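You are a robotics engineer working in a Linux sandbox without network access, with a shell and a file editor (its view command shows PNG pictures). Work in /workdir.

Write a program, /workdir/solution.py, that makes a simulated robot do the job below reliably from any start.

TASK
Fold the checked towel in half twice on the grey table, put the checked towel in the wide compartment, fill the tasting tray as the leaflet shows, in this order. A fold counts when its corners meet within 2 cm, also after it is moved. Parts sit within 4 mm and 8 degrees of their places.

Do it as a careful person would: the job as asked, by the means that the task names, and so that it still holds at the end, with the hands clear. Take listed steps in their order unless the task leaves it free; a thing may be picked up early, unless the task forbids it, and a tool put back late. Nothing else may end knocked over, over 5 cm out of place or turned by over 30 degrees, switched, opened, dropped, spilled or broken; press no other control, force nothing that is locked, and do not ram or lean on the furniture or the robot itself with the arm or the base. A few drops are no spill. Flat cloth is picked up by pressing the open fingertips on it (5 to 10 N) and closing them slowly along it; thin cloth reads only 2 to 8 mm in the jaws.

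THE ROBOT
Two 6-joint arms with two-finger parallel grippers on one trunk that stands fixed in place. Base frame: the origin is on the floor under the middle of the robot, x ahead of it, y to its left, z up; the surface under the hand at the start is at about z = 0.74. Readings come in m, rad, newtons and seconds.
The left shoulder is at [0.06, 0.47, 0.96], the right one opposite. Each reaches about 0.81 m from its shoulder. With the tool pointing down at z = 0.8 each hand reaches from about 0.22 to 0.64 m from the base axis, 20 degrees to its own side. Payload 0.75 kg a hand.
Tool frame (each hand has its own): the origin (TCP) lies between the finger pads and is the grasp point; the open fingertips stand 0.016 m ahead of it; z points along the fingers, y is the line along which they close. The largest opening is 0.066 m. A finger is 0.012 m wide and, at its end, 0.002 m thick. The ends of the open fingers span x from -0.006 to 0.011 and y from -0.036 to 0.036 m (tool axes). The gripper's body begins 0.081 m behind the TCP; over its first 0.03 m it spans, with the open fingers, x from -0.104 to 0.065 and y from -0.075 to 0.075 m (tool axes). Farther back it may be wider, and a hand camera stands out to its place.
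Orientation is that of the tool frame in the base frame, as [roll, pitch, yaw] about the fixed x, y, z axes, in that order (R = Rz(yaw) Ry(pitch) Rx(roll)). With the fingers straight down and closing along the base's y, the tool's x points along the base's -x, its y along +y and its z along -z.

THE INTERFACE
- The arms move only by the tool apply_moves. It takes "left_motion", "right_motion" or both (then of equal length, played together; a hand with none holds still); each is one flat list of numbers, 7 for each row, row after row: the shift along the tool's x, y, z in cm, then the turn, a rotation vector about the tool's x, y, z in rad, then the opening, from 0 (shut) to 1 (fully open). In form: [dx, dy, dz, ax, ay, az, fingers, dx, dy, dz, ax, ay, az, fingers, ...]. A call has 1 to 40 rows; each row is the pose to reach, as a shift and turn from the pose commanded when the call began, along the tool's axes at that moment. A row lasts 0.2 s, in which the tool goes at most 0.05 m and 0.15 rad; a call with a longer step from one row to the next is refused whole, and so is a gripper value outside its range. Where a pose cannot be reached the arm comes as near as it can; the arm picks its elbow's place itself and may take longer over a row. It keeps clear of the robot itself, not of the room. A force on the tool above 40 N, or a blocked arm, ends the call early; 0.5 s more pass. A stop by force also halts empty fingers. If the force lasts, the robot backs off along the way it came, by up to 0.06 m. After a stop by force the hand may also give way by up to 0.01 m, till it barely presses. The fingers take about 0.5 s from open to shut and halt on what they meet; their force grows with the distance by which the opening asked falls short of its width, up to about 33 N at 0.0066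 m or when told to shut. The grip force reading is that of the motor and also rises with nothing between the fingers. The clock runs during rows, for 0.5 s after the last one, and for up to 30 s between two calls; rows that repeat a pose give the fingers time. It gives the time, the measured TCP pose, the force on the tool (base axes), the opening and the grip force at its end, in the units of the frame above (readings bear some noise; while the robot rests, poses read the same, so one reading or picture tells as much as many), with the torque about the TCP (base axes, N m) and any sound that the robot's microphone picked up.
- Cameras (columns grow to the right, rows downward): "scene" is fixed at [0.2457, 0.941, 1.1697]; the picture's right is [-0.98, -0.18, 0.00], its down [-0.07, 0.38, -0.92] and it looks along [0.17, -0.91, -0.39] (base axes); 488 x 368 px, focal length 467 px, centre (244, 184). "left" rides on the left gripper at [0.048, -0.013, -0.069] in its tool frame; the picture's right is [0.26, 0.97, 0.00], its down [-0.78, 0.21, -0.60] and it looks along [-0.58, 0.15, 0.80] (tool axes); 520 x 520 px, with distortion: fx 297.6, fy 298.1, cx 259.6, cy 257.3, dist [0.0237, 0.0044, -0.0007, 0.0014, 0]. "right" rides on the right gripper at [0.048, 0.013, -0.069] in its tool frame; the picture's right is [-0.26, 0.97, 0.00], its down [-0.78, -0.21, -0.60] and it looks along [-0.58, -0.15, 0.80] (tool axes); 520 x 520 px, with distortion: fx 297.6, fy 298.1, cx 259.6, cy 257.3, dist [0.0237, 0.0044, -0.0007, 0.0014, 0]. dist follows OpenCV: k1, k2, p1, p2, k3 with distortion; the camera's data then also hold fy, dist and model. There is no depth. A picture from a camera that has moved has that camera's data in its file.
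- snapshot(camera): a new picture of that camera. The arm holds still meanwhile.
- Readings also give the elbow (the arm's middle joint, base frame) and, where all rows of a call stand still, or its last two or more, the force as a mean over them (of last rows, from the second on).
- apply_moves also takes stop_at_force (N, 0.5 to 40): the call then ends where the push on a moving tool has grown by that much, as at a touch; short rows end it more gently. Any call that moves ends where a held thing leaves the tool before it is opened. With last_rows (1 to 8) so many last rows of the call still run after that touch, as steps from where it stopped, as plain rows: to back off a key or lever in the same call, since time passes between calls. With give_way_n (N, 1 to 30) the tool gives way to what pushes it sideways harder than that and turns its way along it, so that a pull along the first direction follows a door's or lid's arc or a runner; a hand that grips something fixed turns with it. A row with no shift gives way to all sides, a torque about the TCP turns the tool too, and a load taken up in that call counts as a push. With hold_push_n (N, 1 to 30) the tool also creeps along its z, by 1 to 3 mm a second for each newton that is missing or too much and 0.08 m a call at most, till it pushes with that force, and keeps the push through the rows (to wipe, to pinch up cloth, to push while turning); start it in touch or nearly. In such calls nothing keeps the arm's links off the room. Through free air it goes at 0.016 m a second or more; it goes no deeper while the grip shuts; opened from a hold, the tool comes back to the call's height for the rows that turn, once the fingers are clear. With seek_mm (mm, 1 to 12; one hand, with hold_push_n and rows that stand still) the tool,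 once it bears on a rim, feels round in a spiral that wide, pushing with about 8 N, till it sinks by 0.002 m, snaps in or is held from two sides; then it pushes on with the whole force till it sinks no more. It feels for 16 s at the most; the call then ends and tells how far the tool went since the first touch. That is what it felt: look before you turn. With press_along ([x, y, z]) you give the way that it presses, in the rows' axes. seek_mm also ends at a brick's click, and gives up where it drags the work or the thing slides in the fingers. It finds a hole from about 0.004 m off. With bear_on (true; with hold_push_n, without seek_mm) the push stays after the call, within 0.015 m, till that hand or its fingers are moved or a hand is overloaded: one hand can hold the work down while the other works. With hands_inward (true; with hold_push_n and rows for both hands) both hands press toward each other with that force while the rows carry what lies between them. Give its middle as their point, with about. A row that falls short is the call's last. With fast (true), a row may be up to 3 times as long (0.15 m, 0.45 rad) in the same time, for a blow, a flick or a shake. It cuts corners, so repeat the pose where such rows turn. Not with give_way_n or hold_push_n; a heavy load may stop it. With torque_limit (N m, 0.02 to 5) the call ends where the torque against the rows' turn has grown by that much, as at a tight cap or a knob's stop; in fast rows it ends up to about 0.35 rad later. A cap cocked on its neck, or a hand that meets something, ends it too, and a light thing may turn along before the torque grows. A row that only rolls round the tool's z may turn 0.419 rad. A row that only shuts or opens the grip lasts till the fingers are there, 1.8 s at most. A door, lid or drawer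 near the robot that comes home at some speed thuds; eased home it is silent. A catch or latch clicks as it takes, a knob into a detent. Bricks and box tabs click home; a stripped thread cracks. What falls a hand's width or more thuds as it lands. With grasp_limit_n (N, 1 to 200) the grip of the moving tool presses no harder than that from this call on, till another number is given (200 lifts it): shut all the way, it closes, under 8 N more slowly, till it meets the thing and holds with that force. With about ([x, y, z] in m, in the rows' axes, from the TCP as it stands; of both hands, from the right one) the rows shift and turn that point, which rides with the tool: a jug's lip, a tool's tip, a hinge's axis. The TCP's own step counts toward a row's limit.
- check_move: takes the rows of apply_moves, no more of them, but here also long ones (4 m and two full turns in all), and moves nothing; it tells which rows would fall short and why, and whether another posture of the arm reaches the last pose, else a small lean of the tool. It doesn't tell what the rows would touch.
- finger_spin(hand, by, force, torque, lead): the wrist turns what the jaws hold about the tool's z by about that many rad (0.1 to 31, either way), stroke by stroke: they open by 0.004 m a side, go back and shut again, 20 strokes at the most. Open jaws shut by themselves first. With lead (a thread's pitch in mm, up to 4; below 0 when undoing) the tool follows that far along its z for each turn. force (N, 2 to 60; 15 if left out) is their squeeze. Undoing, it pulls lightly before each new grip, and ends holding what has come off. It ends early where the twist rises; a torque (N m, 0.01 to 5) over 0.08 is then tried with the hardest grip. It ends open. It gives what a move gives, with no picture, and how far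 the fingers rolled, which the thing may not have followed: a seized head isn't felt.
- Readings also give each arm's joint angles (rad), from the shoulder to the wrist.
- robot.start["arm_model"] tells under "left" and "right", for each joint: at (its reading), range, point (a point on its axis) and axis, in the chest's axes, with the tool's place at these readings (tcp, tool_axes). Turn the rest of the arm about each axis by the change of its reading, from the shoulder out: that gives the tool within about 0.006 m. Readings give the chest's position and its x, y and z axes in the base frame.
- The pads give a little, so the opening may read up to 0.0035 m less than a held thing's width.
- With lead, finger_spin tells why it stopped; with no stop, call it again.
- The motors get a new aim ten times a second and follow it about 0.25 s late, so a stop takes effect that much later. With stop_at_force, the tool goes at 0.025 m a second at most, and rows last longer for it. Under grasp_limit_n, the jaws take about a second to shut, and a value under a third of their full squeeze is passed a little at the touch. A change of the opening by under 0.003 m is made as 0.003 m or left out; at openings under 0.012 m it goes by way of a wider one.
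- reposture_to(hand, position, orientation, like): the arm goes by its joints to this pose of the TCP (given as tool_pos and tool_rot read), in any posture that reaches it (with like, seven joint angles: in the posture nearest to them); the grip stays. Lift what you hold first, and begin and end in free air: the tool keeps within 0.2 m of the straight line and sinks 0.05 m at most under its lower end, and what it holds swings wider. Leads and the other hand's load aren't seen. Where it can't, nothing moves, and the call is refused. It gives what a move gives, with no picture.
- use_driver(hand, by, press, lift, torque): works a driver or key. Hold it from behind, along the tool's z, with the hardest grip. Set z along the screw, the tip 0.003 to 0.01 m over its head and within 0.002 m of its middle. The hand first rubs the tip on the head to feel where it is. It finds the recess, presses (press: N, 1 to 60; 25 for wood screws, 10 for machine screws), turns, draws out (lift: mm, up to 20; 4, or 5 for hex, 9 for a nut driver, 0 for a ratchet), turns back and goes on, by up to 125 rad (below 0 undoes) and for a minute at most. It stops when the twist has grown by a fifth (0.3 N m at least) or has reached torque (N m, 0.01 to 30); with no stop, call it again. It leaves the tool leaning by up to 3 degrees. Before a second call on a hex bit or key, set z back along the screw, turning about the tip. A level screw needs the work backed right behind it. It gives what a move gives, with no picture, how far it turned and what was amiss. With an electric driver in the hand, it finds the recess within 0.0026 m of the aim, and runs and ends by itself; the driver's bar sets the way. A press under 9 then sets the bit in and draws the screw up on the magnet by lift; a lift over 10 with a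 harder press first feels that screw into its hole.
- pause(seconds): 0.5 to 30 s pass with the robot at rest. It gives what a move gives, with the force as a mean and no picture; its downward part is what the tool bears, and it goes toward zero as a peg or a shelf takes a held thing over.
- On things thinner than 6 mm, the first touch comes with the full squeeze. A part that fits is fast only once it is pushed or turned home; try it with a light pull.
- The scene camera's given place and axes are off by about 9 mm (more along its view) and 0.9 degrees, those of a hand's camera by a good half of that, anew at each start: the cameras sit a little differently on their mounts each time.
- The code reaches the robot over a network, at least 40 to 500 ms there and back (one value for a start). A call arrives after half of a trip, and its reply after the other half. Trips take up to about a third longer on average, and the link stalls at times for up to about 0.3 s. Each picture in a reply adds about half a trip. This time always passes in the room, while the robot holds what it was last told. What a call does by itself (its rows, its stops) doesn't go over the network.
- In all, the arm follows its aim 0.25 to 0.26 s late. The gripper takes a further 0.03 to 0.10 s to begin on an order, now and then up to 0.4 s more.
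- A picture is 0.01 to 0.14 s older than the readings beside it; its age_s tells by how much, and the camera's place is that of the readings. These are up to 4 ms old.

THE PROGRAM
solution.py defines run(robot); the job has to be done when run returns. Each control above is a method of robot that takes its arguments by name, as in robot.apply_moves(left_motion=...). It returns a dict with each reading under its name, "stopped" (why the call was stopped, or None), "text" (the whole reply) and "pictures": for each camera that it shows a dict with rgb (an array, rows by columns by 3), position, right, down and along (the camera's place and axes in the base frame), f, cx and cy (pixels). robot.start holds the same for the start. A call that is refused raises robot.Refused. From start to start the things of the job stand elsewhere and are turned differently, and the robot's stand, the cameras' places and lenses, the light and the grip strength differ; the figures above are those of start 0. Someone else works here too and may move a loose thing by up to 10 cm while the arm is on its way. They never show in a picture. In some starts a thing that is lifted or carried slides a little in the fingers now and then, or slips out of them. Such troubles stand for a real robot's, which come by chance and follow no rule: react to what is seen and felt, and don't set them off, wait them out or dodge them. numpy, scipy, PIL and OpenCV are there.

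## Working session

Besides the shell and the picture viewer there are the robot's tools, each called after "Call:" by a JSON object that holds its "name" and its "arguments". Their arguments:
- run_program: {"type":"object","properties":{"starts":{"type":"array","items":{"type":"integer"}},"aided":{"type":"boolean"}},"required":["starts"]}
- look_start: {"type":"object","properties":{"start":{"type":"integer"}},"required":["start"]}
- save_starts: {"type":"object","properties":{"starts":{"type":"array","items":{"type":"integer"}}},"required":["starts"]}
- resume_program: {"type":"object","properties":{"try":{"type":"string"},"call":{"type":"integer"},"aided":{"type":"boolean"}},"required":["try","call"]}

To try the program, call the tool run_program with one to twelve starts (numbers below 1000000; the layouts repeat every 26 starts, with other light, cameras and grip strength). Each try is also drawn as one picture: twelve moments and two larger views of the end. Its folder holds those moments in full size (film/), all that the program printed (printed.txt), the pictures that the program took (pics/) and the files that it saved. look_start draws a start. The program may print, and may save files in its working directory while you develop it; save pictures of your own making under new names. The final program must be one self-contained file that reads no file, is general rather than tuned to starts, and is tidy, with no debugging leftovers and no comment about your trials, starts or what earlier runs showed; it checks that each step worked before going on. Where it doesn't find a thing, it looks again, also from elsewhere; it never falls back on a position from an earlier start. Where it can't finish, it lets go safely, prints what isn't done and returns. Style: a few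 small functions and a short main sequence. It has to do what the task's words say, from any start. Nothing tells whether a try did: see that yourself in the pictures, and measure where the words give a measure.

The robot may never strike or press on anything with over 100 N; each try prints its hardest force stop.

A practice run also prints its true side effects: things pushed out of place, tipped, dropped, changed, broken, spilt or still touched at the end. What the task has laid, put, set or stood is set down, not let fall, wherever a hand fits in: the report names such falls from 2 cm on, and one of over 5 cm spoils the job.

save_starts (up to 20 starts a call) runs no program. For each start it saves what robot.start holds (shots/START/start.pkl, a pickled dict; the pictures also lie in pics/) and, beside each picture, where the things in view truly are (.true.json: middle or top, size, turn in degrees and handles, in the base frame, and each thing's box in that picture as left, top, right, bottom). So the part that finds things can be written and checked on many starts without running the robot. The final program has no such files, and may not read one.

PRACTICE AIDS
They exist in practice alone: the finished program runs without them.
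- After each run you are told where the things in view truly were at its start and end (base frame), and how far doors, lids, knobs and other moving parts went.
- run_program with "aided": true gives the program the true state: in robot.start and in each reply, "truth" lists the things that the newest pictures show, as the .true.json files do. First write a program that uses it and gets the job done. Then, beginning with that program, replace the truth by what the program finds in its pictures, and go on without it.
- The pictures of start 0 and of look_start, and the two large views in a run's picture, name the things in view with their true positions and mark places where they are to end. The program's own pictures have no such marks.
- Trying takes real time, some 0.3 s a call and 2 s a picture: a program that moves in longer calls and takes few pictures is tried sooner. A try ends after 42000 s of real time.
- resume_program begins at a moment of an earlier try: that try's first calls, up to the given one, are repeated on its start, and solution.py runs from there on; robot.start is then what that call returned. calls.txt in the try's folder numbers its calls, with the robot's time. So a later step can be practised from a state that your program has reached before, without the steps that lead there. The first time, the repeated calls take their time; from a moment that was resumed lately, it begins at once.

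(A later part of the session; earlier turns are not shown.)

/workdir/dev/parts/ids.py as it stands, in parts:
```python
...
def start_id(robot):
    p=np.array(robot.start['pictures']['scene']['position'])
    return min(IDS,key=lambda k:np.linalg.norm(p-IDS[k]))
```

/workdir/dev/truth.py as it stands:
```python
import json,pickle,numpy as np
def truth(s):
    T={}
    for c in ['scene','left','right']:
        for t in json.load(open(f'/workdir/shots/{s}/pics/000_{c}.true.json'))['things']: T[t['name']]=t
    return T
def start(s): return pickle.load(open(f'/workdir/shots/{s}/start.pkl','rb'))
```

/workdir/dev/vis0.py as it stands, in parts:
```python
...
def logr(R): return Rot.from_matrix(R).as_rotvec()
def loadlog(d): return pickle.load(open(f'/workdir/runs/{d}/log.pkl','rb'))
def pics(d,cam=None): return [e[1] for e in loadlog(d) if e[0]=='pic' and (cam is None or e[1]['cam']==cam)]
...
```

View /workdir/dev/m.png

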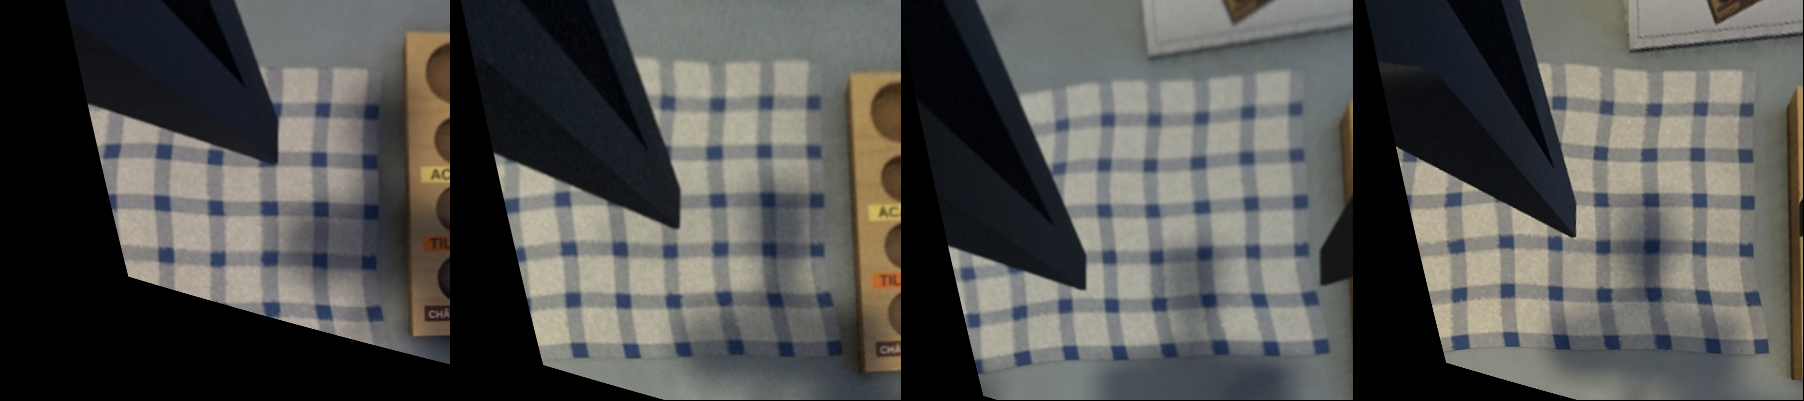

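```bash
cd /workdir
cat > dev/parts/p1_arm.py <<'E'
import cv2
import numpy as np
from scipy import ndimage
from scipy.optimize import least_squares
from scipy.spatial.transform import Rotation

TABLE = 0.740
JAWS = 0.066                              # largest opening
TIP = np.array([0.0036, 0.0, 0.0159])     # middle of the fingertips, in the tool frame
UP = np.array([0.0, 0.0, 1.0])
JOINTS = [0, 1, 3, 4, 5, 6]               # the readings that belong to real joints


class Failed(Exception):
    """A step did not work out."""


# ---------------------------------------------------------------- geometry

def norm(v):
    return np.linalg.norm(v, axis=-1)


def unit(v):
    return v / np.maximum(norm(v), 1e-12)[..., None]


def turn(vector):
    return cv2.Rodrigues(np.asarray(vector, float))[0]


def angle_of(rot):
    return Rotation.from_matrix(rot).as_rotvec()


def at(xy, z):
    return np.array([xy[0], xy[1], z])


def pose(rot, origin, point=(0, 0, 0)):
    """The 4x4 pose with this orientation whose own `point` lies at `origin`."""
    matrix = np.eye(4)
    matrix[:3, :3] = rot
    matrix[:3, 3] = origin - rot @ np.asarray(point, float)
    return matrix


def place(frame, points):
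    return np.asarray(points, float) @ frame[:3, :3].T + frame[:3, 3]


def shifted(frame, by):
    return pose(frame[:3, :3], frame[:3, 3] + by)


def nudge(six):
    return pose(turn(six[:3]), six[3:])


def aim(tilt=0.0, heading=0.0, spin=0.0):
    """Fingers down, leaning `tilt` degrees towards `heading`, then spun about their own axis."""
    lean = Rotation.from_euler("ZY", [heading, -tilt], degrees=True).as_matrix()
    return lean @ np.diag([-1.0, 1.0, -1.0]) @ turn(np.radians(spin) * UP)


def between(start, end, count):
    spin = angle_of(start[:3, :3].T @ end[:3, :3])
    return [pose(start[:3, :3] @ turn(spin * t), start[:3, 3] * (1 - t) + end[:3, 3] * t)
            for t in np.arange(1, count + 1) / count]


def rows_needed(start, end, step):
    spin = norm(angle_of(start[:3, :3].T @ end[:3, :3]))
    return int(max(norm(end[:3, 3] - start[:3, 3]) / step, spin / min(0.12, 6 * step))) + 1


# ---------------------------------------------------------------- arms

class Arm:
    """One arm. Poses given to it and taken from it are true ones, corrected by its calibration."""

    def __init__(self, robot, name):
        self.robot, self.name = robot, name
        self.side = 1 if name == "left" else -1
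        model, chest = robot.start["arm_model"][name], np.array(robot.start["chest position"])
        self.zero, self.limits = np.array(model["at"])[JOINTS], np.array(model["range"])[JOINTS]
        self.points = np.array(model["point"])[JOINTS] + chest
        self.axes = unit(np.array(model["axis"])[JOINTS])
        self.home = pose(turn(angle_of(np.array(model["tool_axes"]).T)), model["tcp"] + chest)
        self.offsets = np.zeros(6)        # true minus read joint angles
        self.slack = np.zeros(6)          # how far each joint trails its command
        self.sag = np.zeros(6)            # how far it rests off its command besides
        self.read(robot.start)
        self.mount = np.linalg.inv(self.reading) @ camera_pose(robot.start["pictures"][name])
        self.remount = np.eye(4)          # true camera in the frame of the stated one
        self.opening = 1.0
        self.heading = np.zeros(6)
        self.sync()

    def read(self, reply):
        get = lambda what: reply[f"{self.name}_{what}"]
        self.reading = pose(Rotation.from_euler("xyz", get("tool_rot")).as_matrix(), np.array(get("tool_pos")))
        self.joints = self.solve(self.reading, np.array(get("joint angles"))[JOINTS])
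        self.width, self.squeeze = get("grip_width"), get("gripper_force")
        self.force = np.array(get("contact_force"))

    def sync(self):
        """Take the place where the arm stands as the one that is commanded."""
        self.command, self.goal = self.joints.copy(), self.tool

    def forward(self, joints):
        """Tool pose and Jacobian at these joint angles."""
        frame, axes, points = np.eye(4), [], []
        for axis, point, change in zip(self.axes, self.points, joints - self.zero):
            axes.append(frame[:3, :3] @ axis)
            points.append(place(frame, point))
            frame = frame @ pose(turn(axis * change), point, point)
        frame = frame @ self.home
        return frame, np.vstack([np.cross(axes, frame[:3, 3] - points).T, np.transpose(axes)])

    def solve(self, goal, joints):
        """Joint angles nearest to `joints` that give the pose, or come closest to it."""
        for _ in range(25):
            frame, jacobian = self.forward(joints)
            error = np.r_[goal[:3, 3] - frame[:3, 3], angle_of(goal[:3, :3] @ frame[:3, :3].T)]
            if norm(error) < 2e-5:
                break
            step = np.linalg.solve(jacobian.T @ jacobian + 1e-5 * np.eye(6), jacobian.T @ error)
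            joints = joints + step * min(1.0, 0.4 / max(abs(step).max(), 1e-9))
        return joints

    def reaches(self, goal, margin=0.03):
        """Whether the pose lies within reach, with room left at the joints' ends."""
        wrist = place(goal, [0, 0, -0.2]) - self.points[1]
        if norm(wrist) > 0.601:
            return False
        waist = np.arctan2(wrist[1], wrist[0]) * self.axes[0, 2]
        joints = self.solve(goal, np.array([waist, 0.5, 1.2, 0.0, 1.2, 0.0]))
        if norm(self.forward(joints)[0][:3, 3] - goal[:3, 3]) > 1e-3:
            return False
        joints = joints - self.offsets
        return bool(np.all((joints > self.limits[:, 0] + margin) & (joints < self.limits[:, 1] - margin)))

    def correction(self, joints, offsets):
        """What turns a pose read at these joint angles into the true one."""
        return self.forward(joints + offsets)[0] @ np.linalg.inv(self.forward(joints)[0])

    @property
    def tool(self):
        return self.forward(self.joints + self.offsets)[0]

    @property
    def tip(self):
        return place(self.tool, TIP)

    def line(self, *goals, step=0.04):
        """Poses from the last goal along straight lines through these."""
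        path = [self.goal]
        for goal in goals:
            path += between(path[-1], goal, rows_needed(path[-1], goal, step))
        return path[1:]

    def commands(self, path):
        """Joint commands for a path: each joint is led by as much as friction holds it back."""
        joints, out = self.joints + self.offsets, []
        for goal in path:
            wanted = self.solve(goal, joints)
            moving = abs(wanted - joints) > 0.0012
            self.heading = np.where(moving, np.sign(wanted - joints), self.heading)
            out.append(wanted - self.offsets - self.sag + self.slack * self.heading)
            joints = wanted
        return np.clip(out, self.limits[:, 0] + 0.002, self.limits[:, 1] - 0.002)

    def rows(self, commands, openings):
        back = np.linalg.inv(self.forward(self.command)[0])
        frames = [back @ self.forward(joints)[0] for joints in commands]
        return [float(v) for frame, opening in zip(frames, openings)
                for v in (*100 * frame[:3, 3], *angle_of(frame[:3, :3]), opening)]

    def look(self):
        return View(self.robot.snapshot(camera=self.name)["pictures"][self.name], self)
E
cat > dev/parts/p2_view.py <<'E'


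# ---------------------------------------------------------------- pictures

def camera_pose(picture):
    axes = np.array([picture["right"], picture["down"], picture["along"]], float).T
    return pose(turn(angle_of(axes)), np.array(picture["position"], float))


class View:
    """A picture of a hand's camera, with the true pose of the camera and the tool."""

    def __init__(self, picture, arm):
        self.rgb, self.arm = picture["rgb"], arm
        self.lens = np.array([[picture["f"], 0, picture["cx"]], [0, picture["fy"], picture["cy"]], [0, 0, 1.0]])
        self.distortion = np.array(picture["dist"], float)
        self.joints, self.reading, self.width = arm.joints, arm.reading, arm.width
        self.stated = camera_pose(picture)
        self.logs = cv2.GaussianBlur(np.log(self.rgb.astype(np.float32) + 25), (0, 0), 0.8)
        self.update()

    def update(self, offsets=None):
        """Work out the true poses from the arm's calibration."""
        arm = self.arm
        self.tool = arm.correction(self.joints, arm.offsets if offsets is None else offsets) @ self.reading
        self.camera = self.tool @ arm.mount @ arm.remount

    def project(self, points, camera=None):
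        camera = self.camera if camera is None else camera
        local = (np.asarray(points, float) - camera[:3, 3]) @ camera[:3, :3]
        x, y = (np.clip(local[..., k] / np.maximum(local[..., 2], 1e-3), -3, 3) for k in (0, 1))
        k1, k2, p1, p2, _ = self.distortion
        r2 = x * x + y * y
        radial = 1 + k1 * r2 + k2 * r2 * r2
        bent = np.stack([x * radial + 2 * p1 * x * y + p2 * (r2 + 2 * x * x),
                         y * radial + p1 * (r2 + 2 * y * y) + 2 * p2 * x * y], -1)
        return bent * np.diag(self.lens)[:2] + self.lens[:2, 2]

    def rays(self, pixels):
        flat = cv2.undistortPoints(np.asarray(pixels, float).reshape(-1, 1, 2), self.lens, self.distortion)
        return np.c_[flat[:, 0], np.ones(len(flat))] @ self.camera[:3, :3].T

    def ground(self, pixels, z):
        """Where these pixels lie if they are at height z."""
        rays, eye = self.rays(pixels), self.camera[:3, 3]
        return eye + rays * ((z - eye[2]) / np.minimum(rays[:, 2], -1e-3))[:, None]

    def clear(self, margin=8):
        """Mask of the pixels that the hand's own fingers leave free."""
        mask = np.zeros(self.rgb.shape[:2], np.uint8)
        for side in (-1, 1):
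            shape = FINGER_HULL * [1, side, 1] + [0, side * self.width / 2, 0]
            shape = (shape[:, None] + (shape[None] - shape[:, None]) * np.linspace(0, 1, 5)[:, None, None, None])
            outline = self.project(place(self.tool, shape.reshape(-1, 3)))
            cv2.fillConvexPoly(mask, cv2.convexHull(outline.astype(np.int32)), 1)
        mask[[0, -1]] = mask[:, [0, -1]] = 1
        return cv2.dilate(mask, cv2.getStructuringElement(cv2.MORPH_ELLIPSE, (2 * margin + 1,) * 2)) == 0

    def plan(self, grid, image):
        """`image` as it appears at the 3-D points of `grid`."""
        pixels = self.project(grid).astype(np.float32)
        return cv2.remap(image, pixels[..., 0], pixels[..., 1], cv2.INTER_LINEAR)

    def edges(self, pixels, normals, span):
        """For each pixel, how far along its normal the strongest edge nearby lies, and its strength."""
        along = np.arange(-span - 1, span + 1.01, 0.5)
        across = normals[:, ::-1] * [-1, 1]
        profile = 0
        for aside in (-1.5, 0, 1.5):
            spots = (pixels[:, None] + across[:, None] * aside + normals[:, None] * along[:, None]).astype(np.float32)
            profile += cv2.remap(self.logs, spots[..., 0], spots[..., 1], cv2.INTER_LINEAR,
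                                 borderMode=cv2.BORDER_REPLICATE) / 3
        slope = norm(profile[:, 2:] - profile[:, :-2])
        before, here, after, along = slope[:, :-2], slope[:, 1:-1], slope[:, 2:], along[2:-2]
        score = np.where((here >= before) & (here >= after), here, 0) * np.exp(-0.8 * (along / span) ** 2)
        best = np.arange(len(pixels)), score.argmax(1)
        a, b, c = before[best], here[best], after[best]
        return along[best[1]] + np.clip(0.25 * (a - c) / np.minimum(a - 2 * b + c, -1e-6), -0.25, 0.25), score[best]

    def outline(self, points, tangents):
        """Pixels and picture normals of points on 3-D edges."""
        pixels = self.project(points)
        return pixels, unit(self.project(points + 1e-4 * tangents) - pixels)[:, ::-1] * [1, -1]

    def fit(self, shape, start, spread, spans, mask=None):
        """Move the numbers of `shape` (giving edge points and tangents) until it lies on the picture's edges.

        `spread` tells how far each number may be off. Gives the numbers and the share of points that fit.
        """
        start, spread = np.array(start, float), np.array(spread, float)
        numbers, share = start.copy(), 0.0
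        for span in spans:
            pixels, normals = self.outline(*shape(numbers))
            seen = inside(np.ones(self.rgb.shape[:2], bool) if mask is None else mask, pixels)
            if seen.sum() < 12:
                return numbers, 0.0
            pixels, normals = pixels[seen], normals[seen]
            gaps, strength = self.edges(pixels, normals, span)
            slopes = np.stack([((self.project(shape(numbers + 1e-3 * step)[0][seen]) - pixels) * normals).sum(1)
                               for step in np.diag(spread)], 1) * 1e3
            change, noise = np.zeros(len(start)), 0.25 * span
            for _ in range(5):
                weights = (strength > 0.02) / (noise ** 2 + (gaps - slopes @ change) ** 2) / 4
                change = np.linalg.solve(slopes.T @ (slopes * weights[:, None]) + np.eye(len(start)),
                                         slopes.T @ (gaps * weights) - (numbers - start) / spread)
            numbers = numbers + change * spread
            share = np.mean((abs(gaps - slopes @ change) < 0.9) & (strength > 0.02))
        return numbers, share


def inside(mask, pixels):
    """Which pixels lie on the mask."""
    cols, rows = np.moveaxis(np.round(pixels).astype(int), -1, 0)
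    within = (cols >= 0) & (rows >= 0) & (cols < mask.shape[1]) & (rows < mask.shape[0])
    return within & mask[rows * within, cols * within]


def segment(start, end, count):
    start, end = np.array(start, float), np.array(end, float)
    return start + (end - start) * ((np.arange(count) + 0.5) / count)[:, None], np.tile(unit(end - start), (count, 1))


def joined(edges):
    return tuple(np.vstack(part) for part in zip(*edges))


def moved(frame, edges):
    return place(frame, edges[0]), edges[1] @ frame[:3, :3].T


def table_grid(low, high, z, cell):
    x, y = np.meshgrid(np.arange(low[0], high[0], cell), np.arange(low[1], high[1], cell), indexing="ij")
    return np.stack([x, y, np.full_like(x, z)], -1)


# ---------------------------------------------------------------- calibration

FINGER_HULL = np.array([[0.0084, 0, 0.016], [-0.0013, 0, 0.016], [0.0084, 0.0025, 0.016], [-0.0213, 0.0052, -0.04],
                        [0.0156, 0.0176, -0.02], [0.021, 0.031, -0.04], [0.021, 0.0052, -0.04],
                        [-0.026, 0.006, -0.06], [0.021, 0.031, -0.06]])
CLOTH = TABLE + 0.002     # height of the flat towel's face
CHECK = 0.05              # spacing of its dark squares


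def finger_edges(width):
    """The outline of both fingertips in the tool frame."""
    edges = []
    for side in (-1, 1):
        corner = lambda x, y, z: (x, side * (width / 2 - 0.0002 + y), z)
        edges += [segment(corner(0.0074, 0, 0.0159), corner(-0.0003, 0, 0.0159), 10),
                  segment(corner(-0.00125, 0, 0.0159), corner(-0.0213, 0.0054, -0.04), 20),
                  segment(corner(0.0084, 0.0023, 0.0159), corner(0.0156, 0.0176, -0.02), 20)]
    return joined(edges)


def calibrate_mount(views):
    """Find how the camera sits on its hand from where the open fingers appear in its pictures."""
    view, arm = views[0], views[0].arm
    own = view.logs
    view.logs = np.mean([v.logs for v in views], 0)
    edges = moved(np.linalg.inv(arm.mount), finger_edges(view.width))
    shape = lambda six: moved(view.camera @ np.linalg.inv(nudge(six)), edges)
    steps = np.arange(-0.016, 0.0161, 0.001)
    shifts = np.stack(np.meshgrid(steps[6:-6], steps[6:-6], steps), -1).reshape(-1, 3)
    pixels, normals = view.project(edges[0] - shifts[:, None], np.eye(4)), view.outline(*shape(np.zeros(6)))[1]
    grey = cv2.GaussianBlur(view.logs.max(2), (0, 0), 1.5)
    sides = [cv2.remap(grey, *np.moveaxis(pixels + way * normals, -1, 0).astype(np.float32), cv2.INTER_LINEAR,
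                       borderMode=cv2.BORDER_REPLICATE) for way in (-4, 4)]
    start = np.r_[0, 0, 0, shifts[np.minimum(abs(sides[0] - sides[1]), 0.6).mean(1).argmax()]]
    six, share = view.fit(shape, start, [0.006] * 3 + [0.005] * 3, (8, 6, 4, 3, 3))
    view.logs = own
    if share < 0.6:
        raise Failed(f"the {arm.name} camera does not show its fingers")
    arm.remount = nudge(six)
    for v in views:
        v.update()


def dark_squares(view, z=CLOTH):
    """Pixels of the towel's dark blue squares, taken to lie at height z."""
    foot, cell = view.camera[:2, 3], 0.001
    reach = min(0.42, 1.7 * (view.camera[2, 3] - z))
    grid = table_grid(foot - reach, foot + reach, z, cell)
    logs, seen = view.plan(grid, view.logs), view.plan(grid, view.clear().astype(np.float32)) > 0.99
    seen &= (grid - view.camera[:3, 3]) @ view.camera[:3, 2] > 0.03
    blob = lambda image: cv2.GaussianBlur(image, (0, 0), 3.0)
    ring = lambda image: cv2.GaussianBlur(image, (0, 0), 9.0)
    red, blue = logs[..., 0].copy(), logs[..., 2] - logs[..., 0]
    score, tint = ring(red) - blob(red), blob(blue) - ring(blue)
    peaks = (score == ndimage.maximum_filter(score, 21)) & (score > 0.12) & (tint > 0.05)
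    peaks &= ndimage.minimum_filter(seen, 27)
    sharp, spots = cv2.GaussianBlur(blue - red, (0, 0), 1.0), []
    for i, j in np.argwhere(peaks):
        patch = sharp[i - 11:i + 12, j - 11:j + 12]
        top, rim = np.median(patch[8:15, 8:15]), np.percentile(np.r_[patch[[0, -1]].ravel(), patch[:, [0, -1]].ravel()], 85)
        weight = np.clip((patch - rim) / max(top - rim, 1e-3) * 4 - 1.5, 0, 1)
        if 110 < weight.sum() < 290:
            spots.append(grid[i, j] + np.r_[(np.array(ndimage.center_of_mass(weight)) - 11) * cell, 0])
    return view.project(np.reshape(spots, (-1, 3)))


def number_squares(spots):
    """Row and column of each of these squares in their largest patch (nan for strays), and the rows' angle."""
    gaps = spots[None, :, :2] - spots[:, None, :2]
    gaps = gaps[..., 0] + 1j * gaps[..., 1]
    near = abs(abs(gaps) - CHECK) < 0.013
    angle = np.angle(np.sum(unit_complex(gaps[near]) ** 4)) / 4
    gaps = gaps * np.exp(-1j * angle) / CHECK
    steps = np.round(gaps)
    linked = near & (abs(gaps - steps) < 0.27)
    numbers = np.full(len(spots), np.nan, complex)
    if linked.any():
        queue = [linked.sum(1).argmax()]
        numbers[queue[0]] = 0
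        for known in queue:
            for other in np.flatnonzero(linked[known] & np.isnan(numbers)):
                numbers[other] = numbers[known] + steps[known, other]
                queue.append(other)
    return numbers, angle


def unit_complex(z):
    return z / np.maximum(abs(z), 1e-12)
E
cat > dev/parts/p1b_play.py <<'E'


def play(paths, openings=None, **options):
    """Move one or both arms along their paths; `openings` gives an arm's opening at the end, or for each row."""
    count = max(len(path) for path in paths.values())
    plans = {}
    for arm, path in paths.items():
        wanted = (openings or {}).get(arm, arm.opening)
        grips = np.linspace(arm.opening, wanted, count + 1)[1:] if np.isscalar(wanted) else np.array(wanted)
        path = path + path[-1:] * (count - len(path))
        plans[arm] = path, arm.commands(path), np.clip(grips, 0, 1)
    for first in range(0, count, 40):
        part = slice(first, first + 40)
        rows = {f"{arm.name}_motion": arm.rows(commands[part], grips[part])
                for arm, (_, commands, grips) in plans.items()}
        reply = arm.robot.apply_moves(**rows, **options)
        for arm, (path, commands, grips) in plans.items():
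            arm.read(reply)
            arm.goal, arm.command, arm.opening = path[part][-1], commands[part][-1], float(grips[part][-1])
        if reply["stopped"]:
            for arm in plans:
                arm.sync()
            break
    return reply


def move(goals, openings=None, step=0.04, rest=1):
    """Take the arms to their poses together, along straight lines."""
    count = max(rows_needed(arm.goal, goal, step) for arm, goal in goals.items())
    return play({arm: between(arm.goal, goal, count) + [goal] * rest for arm, goal in goals.items()}, openings)
E
cat > dev/parts/devlog.py <<'E'


# ---- DEV ONLY
import pickle, time
LOG = []
class Logged:
    def __init__(s, robot):
        s.r = robot; s.start = robot.start; s.Refused = robot.Refused; s.last = robot.start; s.truth = robot.start.get('truth'); s.n = 0
        LOG.append(('start', robot.start))
    def __getattr__(s, name):
        def call(**kw):
            s.n += 1
            r = getattr(s.r, name)(**kw)
            if r.get('truth'): s.truth = r['truth']
            if 'time' in r: s.last = r
            LOG.append((name, kw, r, s.n))
            return r
        return call
    def thing(s, name):
        for t in s.truth or []:
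            if t['name'] == name: return t
OUT = open('out.txt', 'w')
def note(*a):
    with np.printoptions(precision=4, suppress=True, linewidth=200): print(*a, file=OUT, flush=True)
def keep(tag, obj): LOG.append(('keep', tag, obj))
def dump(): pickle.dump(LOG, open('log.pkl', 'wb'))
E
cat > dev/parts/exp3.py <<'E'
def run(robot):
    robot = Logged(robot)
    L, R = Arm(robot, 'left'), Arm(robot, 'right')
    cx, cy = robot.thing('checked towel')['centre'][:2]
    try:
        V = [(-15,0,.33,.13,1.0),(0,60,cx-.05,.25,.95),(25,30,cx-.07,.14,.88),(-10,-25,cx-.12,.12,.90),(-10,100,cx+.03,.22,.93),(0,20,cx-.12,.15,.83),
             (35,60,cx-.06,.17,.86),(-20,30,cx-.08,.16,.92),(10,-10,cx-.15,.12,.93),(15,90,cx,.25,.87)]
        for tilt, az, x, y, z in V:
            goals = {a: pose(aim(tilt, -a.side*az), np.array([x, cy + a.side*y, z])) for a in (L, R)}
            ok = [a.reaches(g) for a, g in goals.items()]
            if not all(ok): note('skip', tilt, az, ok); continue
            before = {a: a.joints for a in (L, R)}
            r = move(goals)
            keep('joints', {a.name: (before[a], a.joints, a.command, a.heading) for a in (L, R)})
            L.look(); R.look()
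        rng = np.random.default_rng(0)
        for k in range(24):
            if k % 8 == 0: base = [(0,30,.35,.22,.85),(0,30,.52,.25,.80),(30,40,.52,.15,.80)][k//8]
            d = rng.normal(size=3)*.008
            goals = {a: pose(aim(base[0], -a.side*base[1])@turn(rng.normal(size=3)*.03), np.array([base[2], a.side*base[3], base[4]+.03])+d) for a in (L, R)}
            before = {a: a.joints for a in (L, R)}
            move(goals, step=.02)
            keep('joints', {a.name: (before[a], a.joints, a.command, a.heading) for a in (L, R)})
    finally:
        dump()
E
cat > dev/build.sh <<'E'
#!/bin/bash
# usage: build.sh exp.py  -> dev build ; parts p*.py in order
cd /workdir/dev/parts; cat $(ls p[0-9]*.py | LC_ALL=C sort) devlog.py ids.py "$@" > /workdir/solution.py; python3 -m py_compile /workdir/solution.py
cat $(ls p[0-9]*.py | LC_ALL=C sort) > /workdir/dev/lib.py
E
chmod +x dev/build.sh; dev/build.sh exp3.py; cd dev; python3 - <<'E'
from lib import *
from truth import *
import time
class Rb: pass
r=Rb(); r.start=start(3)
for n in('left','right'):
    a=Arm(r,n); t=time.time()
    print(a.reaches(pose(aim(0,0),np.array([.4,a.side*.2,.8]))),a.reaches(pose(aim(0,0),np.array([.7,a.side*.2,.8]))),time.time()-t, a.rows(a.commands(a.line(shifted(a.goal,[0,0,-.01]))),[1]))
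    v=View(r.start['pictures'][n],a); calibrate_mount([v]); print(a.remount[:3,3]); px=dark_squares(v); print(len(px),number_squares(v.ground(px,CLOTH)),time.time()-t)
E
```

```text
True False 0.0024335384368896484 [-0.013993780219423435, -0.008587940785770298, 0.9998710075485584, 6.072220048834164e-09, -1.1199099657562713e-08, -4.996841511506505e-11, 1.0]
[ 0.00423809 -0.00259478 -0.00378788]
10 (array([nan+0.j,  0.+1.j,  0.+0.j,  0.-1.j, nan+0.j, nan+0.j,  1.+1.j,
        1.+0.j,  1.-1.j, nan+0.j]), np.float64(0.039696934587403435)) 0.6738414764404297
True False 0.0024118423461914062 [-0.008991602225755235, 0.012580875748025022, 0.9998903042341745, -1.6627384274473225e-08, -1.2802164518217322e-08, -8.871787762926975e-12, 1.0]
[-0.00173604 -0.00184422 -0.00240624]
26 (array([-1.+3.j, -1.+2.j, -1.+0.j, -1.+4.j, -1.-1.j, -1.+1.j,  0.+2.j,
        0.+3.j,  0.-1.j,  0.+0.j,  0.+4.j,  0.+1.j,  1.-1.j,  1.+0.j,
        1.+1.j,  1.+3.j,  1.+4.j,  2.-1.j,  2.+1.j,  2.+0.j,  3.+1.j,
        3.-1.j,  3.+0.j,  4.+1.j,  4.-1.j,  4.+0.j]), np.float64(0.046589770951456944)) 0.4251222610473633
```

Call:
{"name": "run_program", "arguments": {"starts": [0,3,5,6], "aided": true}}

```text
start 0: the program ran to its end; ended at 63 s after 54 calls; force stops 0; side effects: none; picture: runs/006_start0/film.png
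truly, at the start (base frame, m): checked towel middle [0.386, 0.019, 0.741], its own corners [[0.231, -0.188, 0.741], [0.532, -0.186, 0.741], [0.535, 0.216, 0.741], [0.233, 0.214, 0.742]], 100% lying open; grey table top [0.585, -0.05, 0.74], turned -90.0 degrees; wide compartment top [0.41, -0.396, 0.748], turned -90.0 degrees; honey pot middle [0.7, 0.238, 0.77], turned 88.0 degrees; honey dipper middle [0.509, 0.302, 0.803], turned -83.0 degrees; pot lid middle [0.434, 0.385, 0.753], turned 16.0 degrees; pale honey jar middle [0.325, 0.314, 0.765], turned 99.0 degrees; amber honey jar middle [0.415, 0.292, 0.765], turned 18.0 degrees; dark honey jar middle [0.494, 0.485, 0.765], turned 90.0 degrees; tasting tray middle [0.41, -0.355, 0.755], turned -90.0 degrees; dipper stand middle [0.509, 0.302, 0.755], turned -83.0 degrees
truly, at the end (base frame, m): checked towel middle [0.386, 0.019, 0.741], its own corners [[0.231, -0.188, 0.741], [0.532, -0.186, 0.741], [0.535, 0.216, 0.741], [0.233, 0.214, 0.742]], 100% lying open; grey table top [0.585, -0.05, 0.74], turned -90.0 degrees; wide compartment top [0.41, -0.396, 0.748], turned -90.0 degrees; honey pot middle [0.7, 0.238, 0.77], turned 88.0 degrees; honey dipper middle [0.505, 0.303, 0.804], turned -85.0 degrees; pot lid middle [0.434, 0.385, 0.753], turned 16.0 degrees; pale honey jar middle [0.325, 0.314, 0.765], turned 99.0 degrees; amber honey jar middle [0.415, 0.292, 0.765], turned 18.0 degrees; dark honey jar middle [0.494, 0.485, 0.765], turned 90.0 degrees; dipper stand middle [0.509, 0.302, 0.755], turned -83.0 degrees; tasting tray middle [0.41, -0.355, 0.755], turned -90.0 degrees; tray leaflet middle [0.773, -0.062, 0.873], turned -103.0 degrees

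start 3: the program ran to its end; ended at 74 s after 54 calls; force stops 0; side effects: none; picture: runs/006_start3/film.png
truly, at the start (base frame, m): checked towel middle [0.488, 0.018, 0.741], its own corners [[0.335, -0.191, 0.741], [0.637, -0.185, 0.741], [0.634, 0.217, 0.741], [0.333, 0.212, 0.742]], 100% lying open; grey table top [0.635, -0.05, 0.74], turned -90.0 degrees; wide compartment top [0.46, -0.396, 0.748], turned -90.0 degrees; honey pot middle [0.486, 0.451, 0.77], turned 77.0 degrees; honey dipper middle [0.536, 0.269, 0.803], turned -107.0 degrees; pot lid middle [0.63, 0.417, 0.753], turned 37.0 degrees; pale honey jar middle [0.763, 0.255, 0.765], turned -23.0 degrees; amber honey jar middle [0.444, 0.35, 0.765], turned -157.0 degrees; dark honey jar middle [0.79, 0.327, 0.765], turned 4.0 degrees; dipper stand middle [0.536, 0.269, 0.755], turned -107.0 degrees; tasting tray middle [0.46, -0.355, 0.755], turned -90.0 degrees
truly, at the end (base frame, m): checked towel middle [0.488, 0.018, 0.741], its own corners [[0.335, -0.191, 0.741], [0.637, -0.185, 0.741], [0.634, 0.217, 0.741], [0.333, 0.212, 0.742]], 100% lying open; grey table top [0.635, -0.05, 0.74], turned -90.0 degrees; wide compartment top [0.46, -0.396, 0.748], turned -90.0 degrees; honey pot middle [0.486, 0.451, 0.77], turned 77.0 degrees; honey dipper middle [0.538, 0.274, 0.804], turned -110.0 degrees; pale honey jar middle [0.763, 0.255, 0.765], turned -23.0 degrees; amber honey jar middle [0.444, 0.35, 0.765], turned -157.0 degrees; dark honey jar middle [0.79, 0.327, 0.765], turned 4.0 degrees; dipper stand middle [0.535, 0.269, 0.755], turned -106.0 degrees; tasting tray middle [0.46, -0.355, 0.755], turned -90.0 degrees; tray leaflet middle [0.826,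 -0.063, 0.873], turned -93.0 degrees

start 5: the program ran to its end; ended at 66 s after 54 calls; force stops 0; side effects: none; picture: runs/006_start5/film.png
truly, at the start (base frame, m): checked towel middle [0.514, -0.023, 0.741], its own corners [[0.365, -0.235, 0.741], [0.666, -0.224, 0.741], [0.657, 0.178, 0.741], [0.356, 0.168, 0.742]], 100% lying open; grey table top [0.635, -0.1, 0.74], turned -90.0 degrees; wide compartment top [0.46, -0.446, 0.748], turned -90.0 degrees; honey pot middle [0.649, 0.358, 0.77], turned 107.0 degrees; honey dipper middle [0.721, 0.198, 0.803], turned -127.0 degrees; pot lid middle [0.458, 0.286, 0.753], turned 85.0 degrees; pale honey jar middle [0.402, 0.378, 0.765], turned -133.0 degrees; amber honey jar middle [0.536, 0.369, 0.765], turned -144.0 degrees; dark honey jar middle [0.325, 0.239, 0.765], turned 150.0 degrees; tasting tray middle [0.46, -0.405, 0.755], turned -90.0 degrees
truly, at the end (base frame, m): checked towel middle [0.514, -0.023, 0.741], its own corners [[0.365, -0.235, 0.741], [0.666, -0.224, 0.741], [0.657, 0.178, 0.741], [0.356, 0.168, 0.742]], 100% lying open; grey table top [0.635, -0.1, 0.74], turned -90.0 degrees; wide compartment top [0.46, -0.446, 0.748], turned -90.0 degrees; honey pot middle [0.649, 0.358, 0.77], turned 107.0 degrees; honey dipper middle [0.721, 0.198, 0.803], turned -127.0 degrees; pot lid middle [0.422, 0.321, 0.753], turned 87.0 degrees; pale honey jar middle [0.402, 0.378, 0.765], turned -133.0 degrees; dark honey jar middle [0.325, 0.239, 0.765], turned 150.0 degrees; dipper stand middle [0.721, 0.198, 0.755], turned -127.0 degrees; tasting tray middle [0.46, -0.405, 0.755], turned -90.0 degrees; tray leaflet middle [0.802, -0.264, 0.873], turned -85.0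 degrees

start 6: the program ran to its end; ended at 54 s after 48 calls; force stops 0; side effects: none; picture: runs/006_start6/film.png
truly, at the start (base frame, m): checked towel middle [0.556, 0.013, 0.741], its own corners [[0.4, -0.194, 0.741], [0.701, -0.193, 0.741], [0.706, 0.209, 0.741], [0.404, 0.209, 0.742]], 100% lying open; grey table top [0.685, -0.05, 0.74], turned -90.0 degrees; wide compartment top [0.51, -0.396, 0.748], turned -90.0 degrees; honey pot middle [0.712, 0.362, 0.77], turned -171.0 degrees; honey dipper middle [0.719, 0.259, 0.803], turned -101.0 degrees; pot lid middle [0.537, 0.307, 0.753], turned -68.0 degrees; pale honey jar middle [0.455, 0.451, 0.765], turned -21.0 degrees; amber honey jar middle [0.452, 0.299, 0.765], turned -83.0 degrees; dark honey jar middle [0.384, 0.385, 0.765], turned -101.0 degrees; tasting tray middle [0.51, -0.355, 0.755], turned -90.0 degrees
truly, at the end (base frame, m): checked towel middle [0.556, 0.013, 0.741], its own corners [[0.4, -0.194, 0.741], [0.701, -0.193, 0.741], [0.706, 0.209, 0.741], [0.404, 0.209, 0.742]], 100% lying open; grey table top [0.685, -0.05, 0.74], turned -90.0 degrees; wide compartment top [0.51, -0.396, 0.748], turned -90.0 degrees; pot lid middle [0.537, 0.307, 0.753], turned -68.0 degrees; pale honey jar middle [0.455, 0.451, 0.765], turned -21.0 degrees; amber honey jar middle [0.452, 0.299, 0.765], turned -83.0 degrees; dark honey jar middle [0.384, 0.385, 0.765], turned -101.0 degrees; tasting tray middle [0.51, -0.355, 0.755], turned -90.0 degrees; dipper stand middle [0.719, 0.259, 0.755], turned -101.0 degrees; tray leaflet middle [0.866, -0.03, 0.873], turned -73.0 degrees
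```

```bash
cd /workdir/dev; cat ../runs/006*/out.txt; cat > replay.py <<'E'
import pickle, numpy as np, lib
from lib import *
class Rb: pass
def load(d): return pickle.load(open(f'/workdir/runs/{d}/log.pkl','rb'))
def replay(d):
    log=load(d); r=Rb(); r.start=log[0][1]
    arms={n:Arm(r,n) for n in('left','right')}; views=[]
    for e in log[1:]:
        if e[0]=='keep':
            if e[1]=='calib':
                for n,(o,m) in e[2].items(): arms[n].offsets,arms[n].remount=o,m
                for v in views: v.update()
        elif e[0]=='snapshot':
            n=e[1]['camera']
            if n in arms:
                v=View(e[2]['pictures'][n],arms[n]); v.truth={t['name']:t for t in e[2].get('truth',[])}; v.n=e[3]; views.append(v)
        elif 'time' in e[2]:
            for a in arms.values(): a.read(e[2])
    return log,arms,views
def kept(log,tag): return [e[2] for e in log if e[0]=='keep' and e[1]==tag]
E
cat > fr.py <<'E'
from replay import *
np.set_printoptions(precision=2,suppress=True,linewidth=200)
import sys
for d in sys.argv[1:]:
  log=load(d)
  for h in('left','right'):
    J=np.array([k[h] for k in kept(log,'joints')]); b,q,c,hd=np.moveaxis(J,1,0); e=np.degrees(q-c); mv=np.degrees(q-b)
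    out=[]
    for j in range(6):
        up,dn=e[mv[:,j]>.3,j],e[mv[:,j]<-.3,j]
        out.append('%5.2f(%.2f) %5.2f(%.2f)'%(up.mean(),up.std(),dn.mean(),dn.std()))
    print(d[4:],h[0],' | '.join(out))
E
python3 fr.py 006_start{0,3,5,6}
```

```text
skip -10 100 [False, False]
skip -20 30 [True, False]
start0 l -0.06(0.15)  0.09(0.12) | -0.33(0.21)  0.98(0.32) | -0.38(0.34)  0.43(0.17) | -0.10(0.25)  0.13(0.30) | -0.06(0.24)  0.27(0.28) | -0.09(0.28)  0.19(0.33)
start0 r -0.11(0.11)  0.14(0.19) | -0.34(0.34)  1.11(0.34) | -0.41(0.33)  0.42(0.28) |  0.23(0.53)  0.49(0.27) | -0.22(0.24)  0.18(0.25) | -0.35(0.18) -0.07(0.60)
start3 l -0.05(0.12)  0.07(0.13) | -0.30(0.17)  1.00(0.38) | -0.52(0.37)  0.24(0.27) | -0.49(0.38) -0.00(0.33) | -0.12(0.34)  0.29(0.39) | -0.05(0.37)  0.38(0.41)
start3 r -0.11(0.11)  0.06(0.11) | -0.32(0.23)  1.12(0.20) | -0.45(0.32)  0.45(0.34) |  0.16(0.35)  0.60(0.35) | -0.15(0.28)  0.29(0.32) | -0.49(0.20)  0.01(0.37)
start5 l -0.08(0.17)  0.07(0.14) | -0.34(0.22)  0.89(0.36) | -0.43(0.27)  0.36(0.33) |  0.12(0.21)  0.47(0.27) | -0.10(0.35)  0.24(0.28) | -0.33(0.21)  0.09(0.23)
start5 r -0.07(0.16)  0.07(0.11) | -0.38(0.29)  0.94(0.42) | -0.39(0.37)  0.37(0.43) |  0.41(0.38)  0.49(0.21) | -0.13(0.38)  0.18(0.29) | -0.35(0.20) -0.20(0.38)
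start6 l -0.13(0.13) -0.02(0.12) |  0.27(0.17)  1.67(0.54) | -0.20(0.30)  0.63(0.34) | -1.54(0.62) -1.19(0.42) | -0.28(0.22)  0.22(0.31) |  0.47(0.59)  0.83(0.46)
start6 r -0.08(0.14)  0.07(0.11) | -0.29(0.26)  0.95(0.52) | -0.43(0.18)  0.36(0.27) |  0.23(0.28)  0.54(0.32) | -0.13(0.21)  0.25(0.24) | -0.41(0.28)  0.01(0.19)
```

```bash
cd /workdir; ls dev dev/parts runs; wc dev/parts/*
```

```text
dev:
ba_finger.pkl
ba_finger.py
ba_tray.pkl
ba_tray.py
build.sh
edge0.py
fr.py
kin0.py
lib.py
m.png
mkid.py
mont.py
parts
replay.py
truth.py
vis0.py

dev/parts:
base0.py
devlog.py
exp1.py
exp2.py
exp3.py
ids.py
p1_arm.py
p1b_play.py
p2_view.py

runs:
003_start0
004_start0
004_start1
004_start2
004_start4
005_start0
005_start24
005_start26
005_start33
005_start7
005_start8
006_start0
006_start3
006_start5
006_start6
   57   420  2951 dev/parts/base0.py
   26   106   904 dev/parts/devlog.py
   23   141  1254 dev/parts/exp1.py
   37   120  2080 dev/parts/exp2.py
   25   142  1458 dev/parts/exp3.py
    4   168  1237 dev/parts/ids.py
  181   808  7274 dev/parts/p1_arm.py
   30   165  1460 dev/parts/p1b_play.py
  223  1407 11332 dev/parts/p2_view.py
  606  3477 29950 total
```

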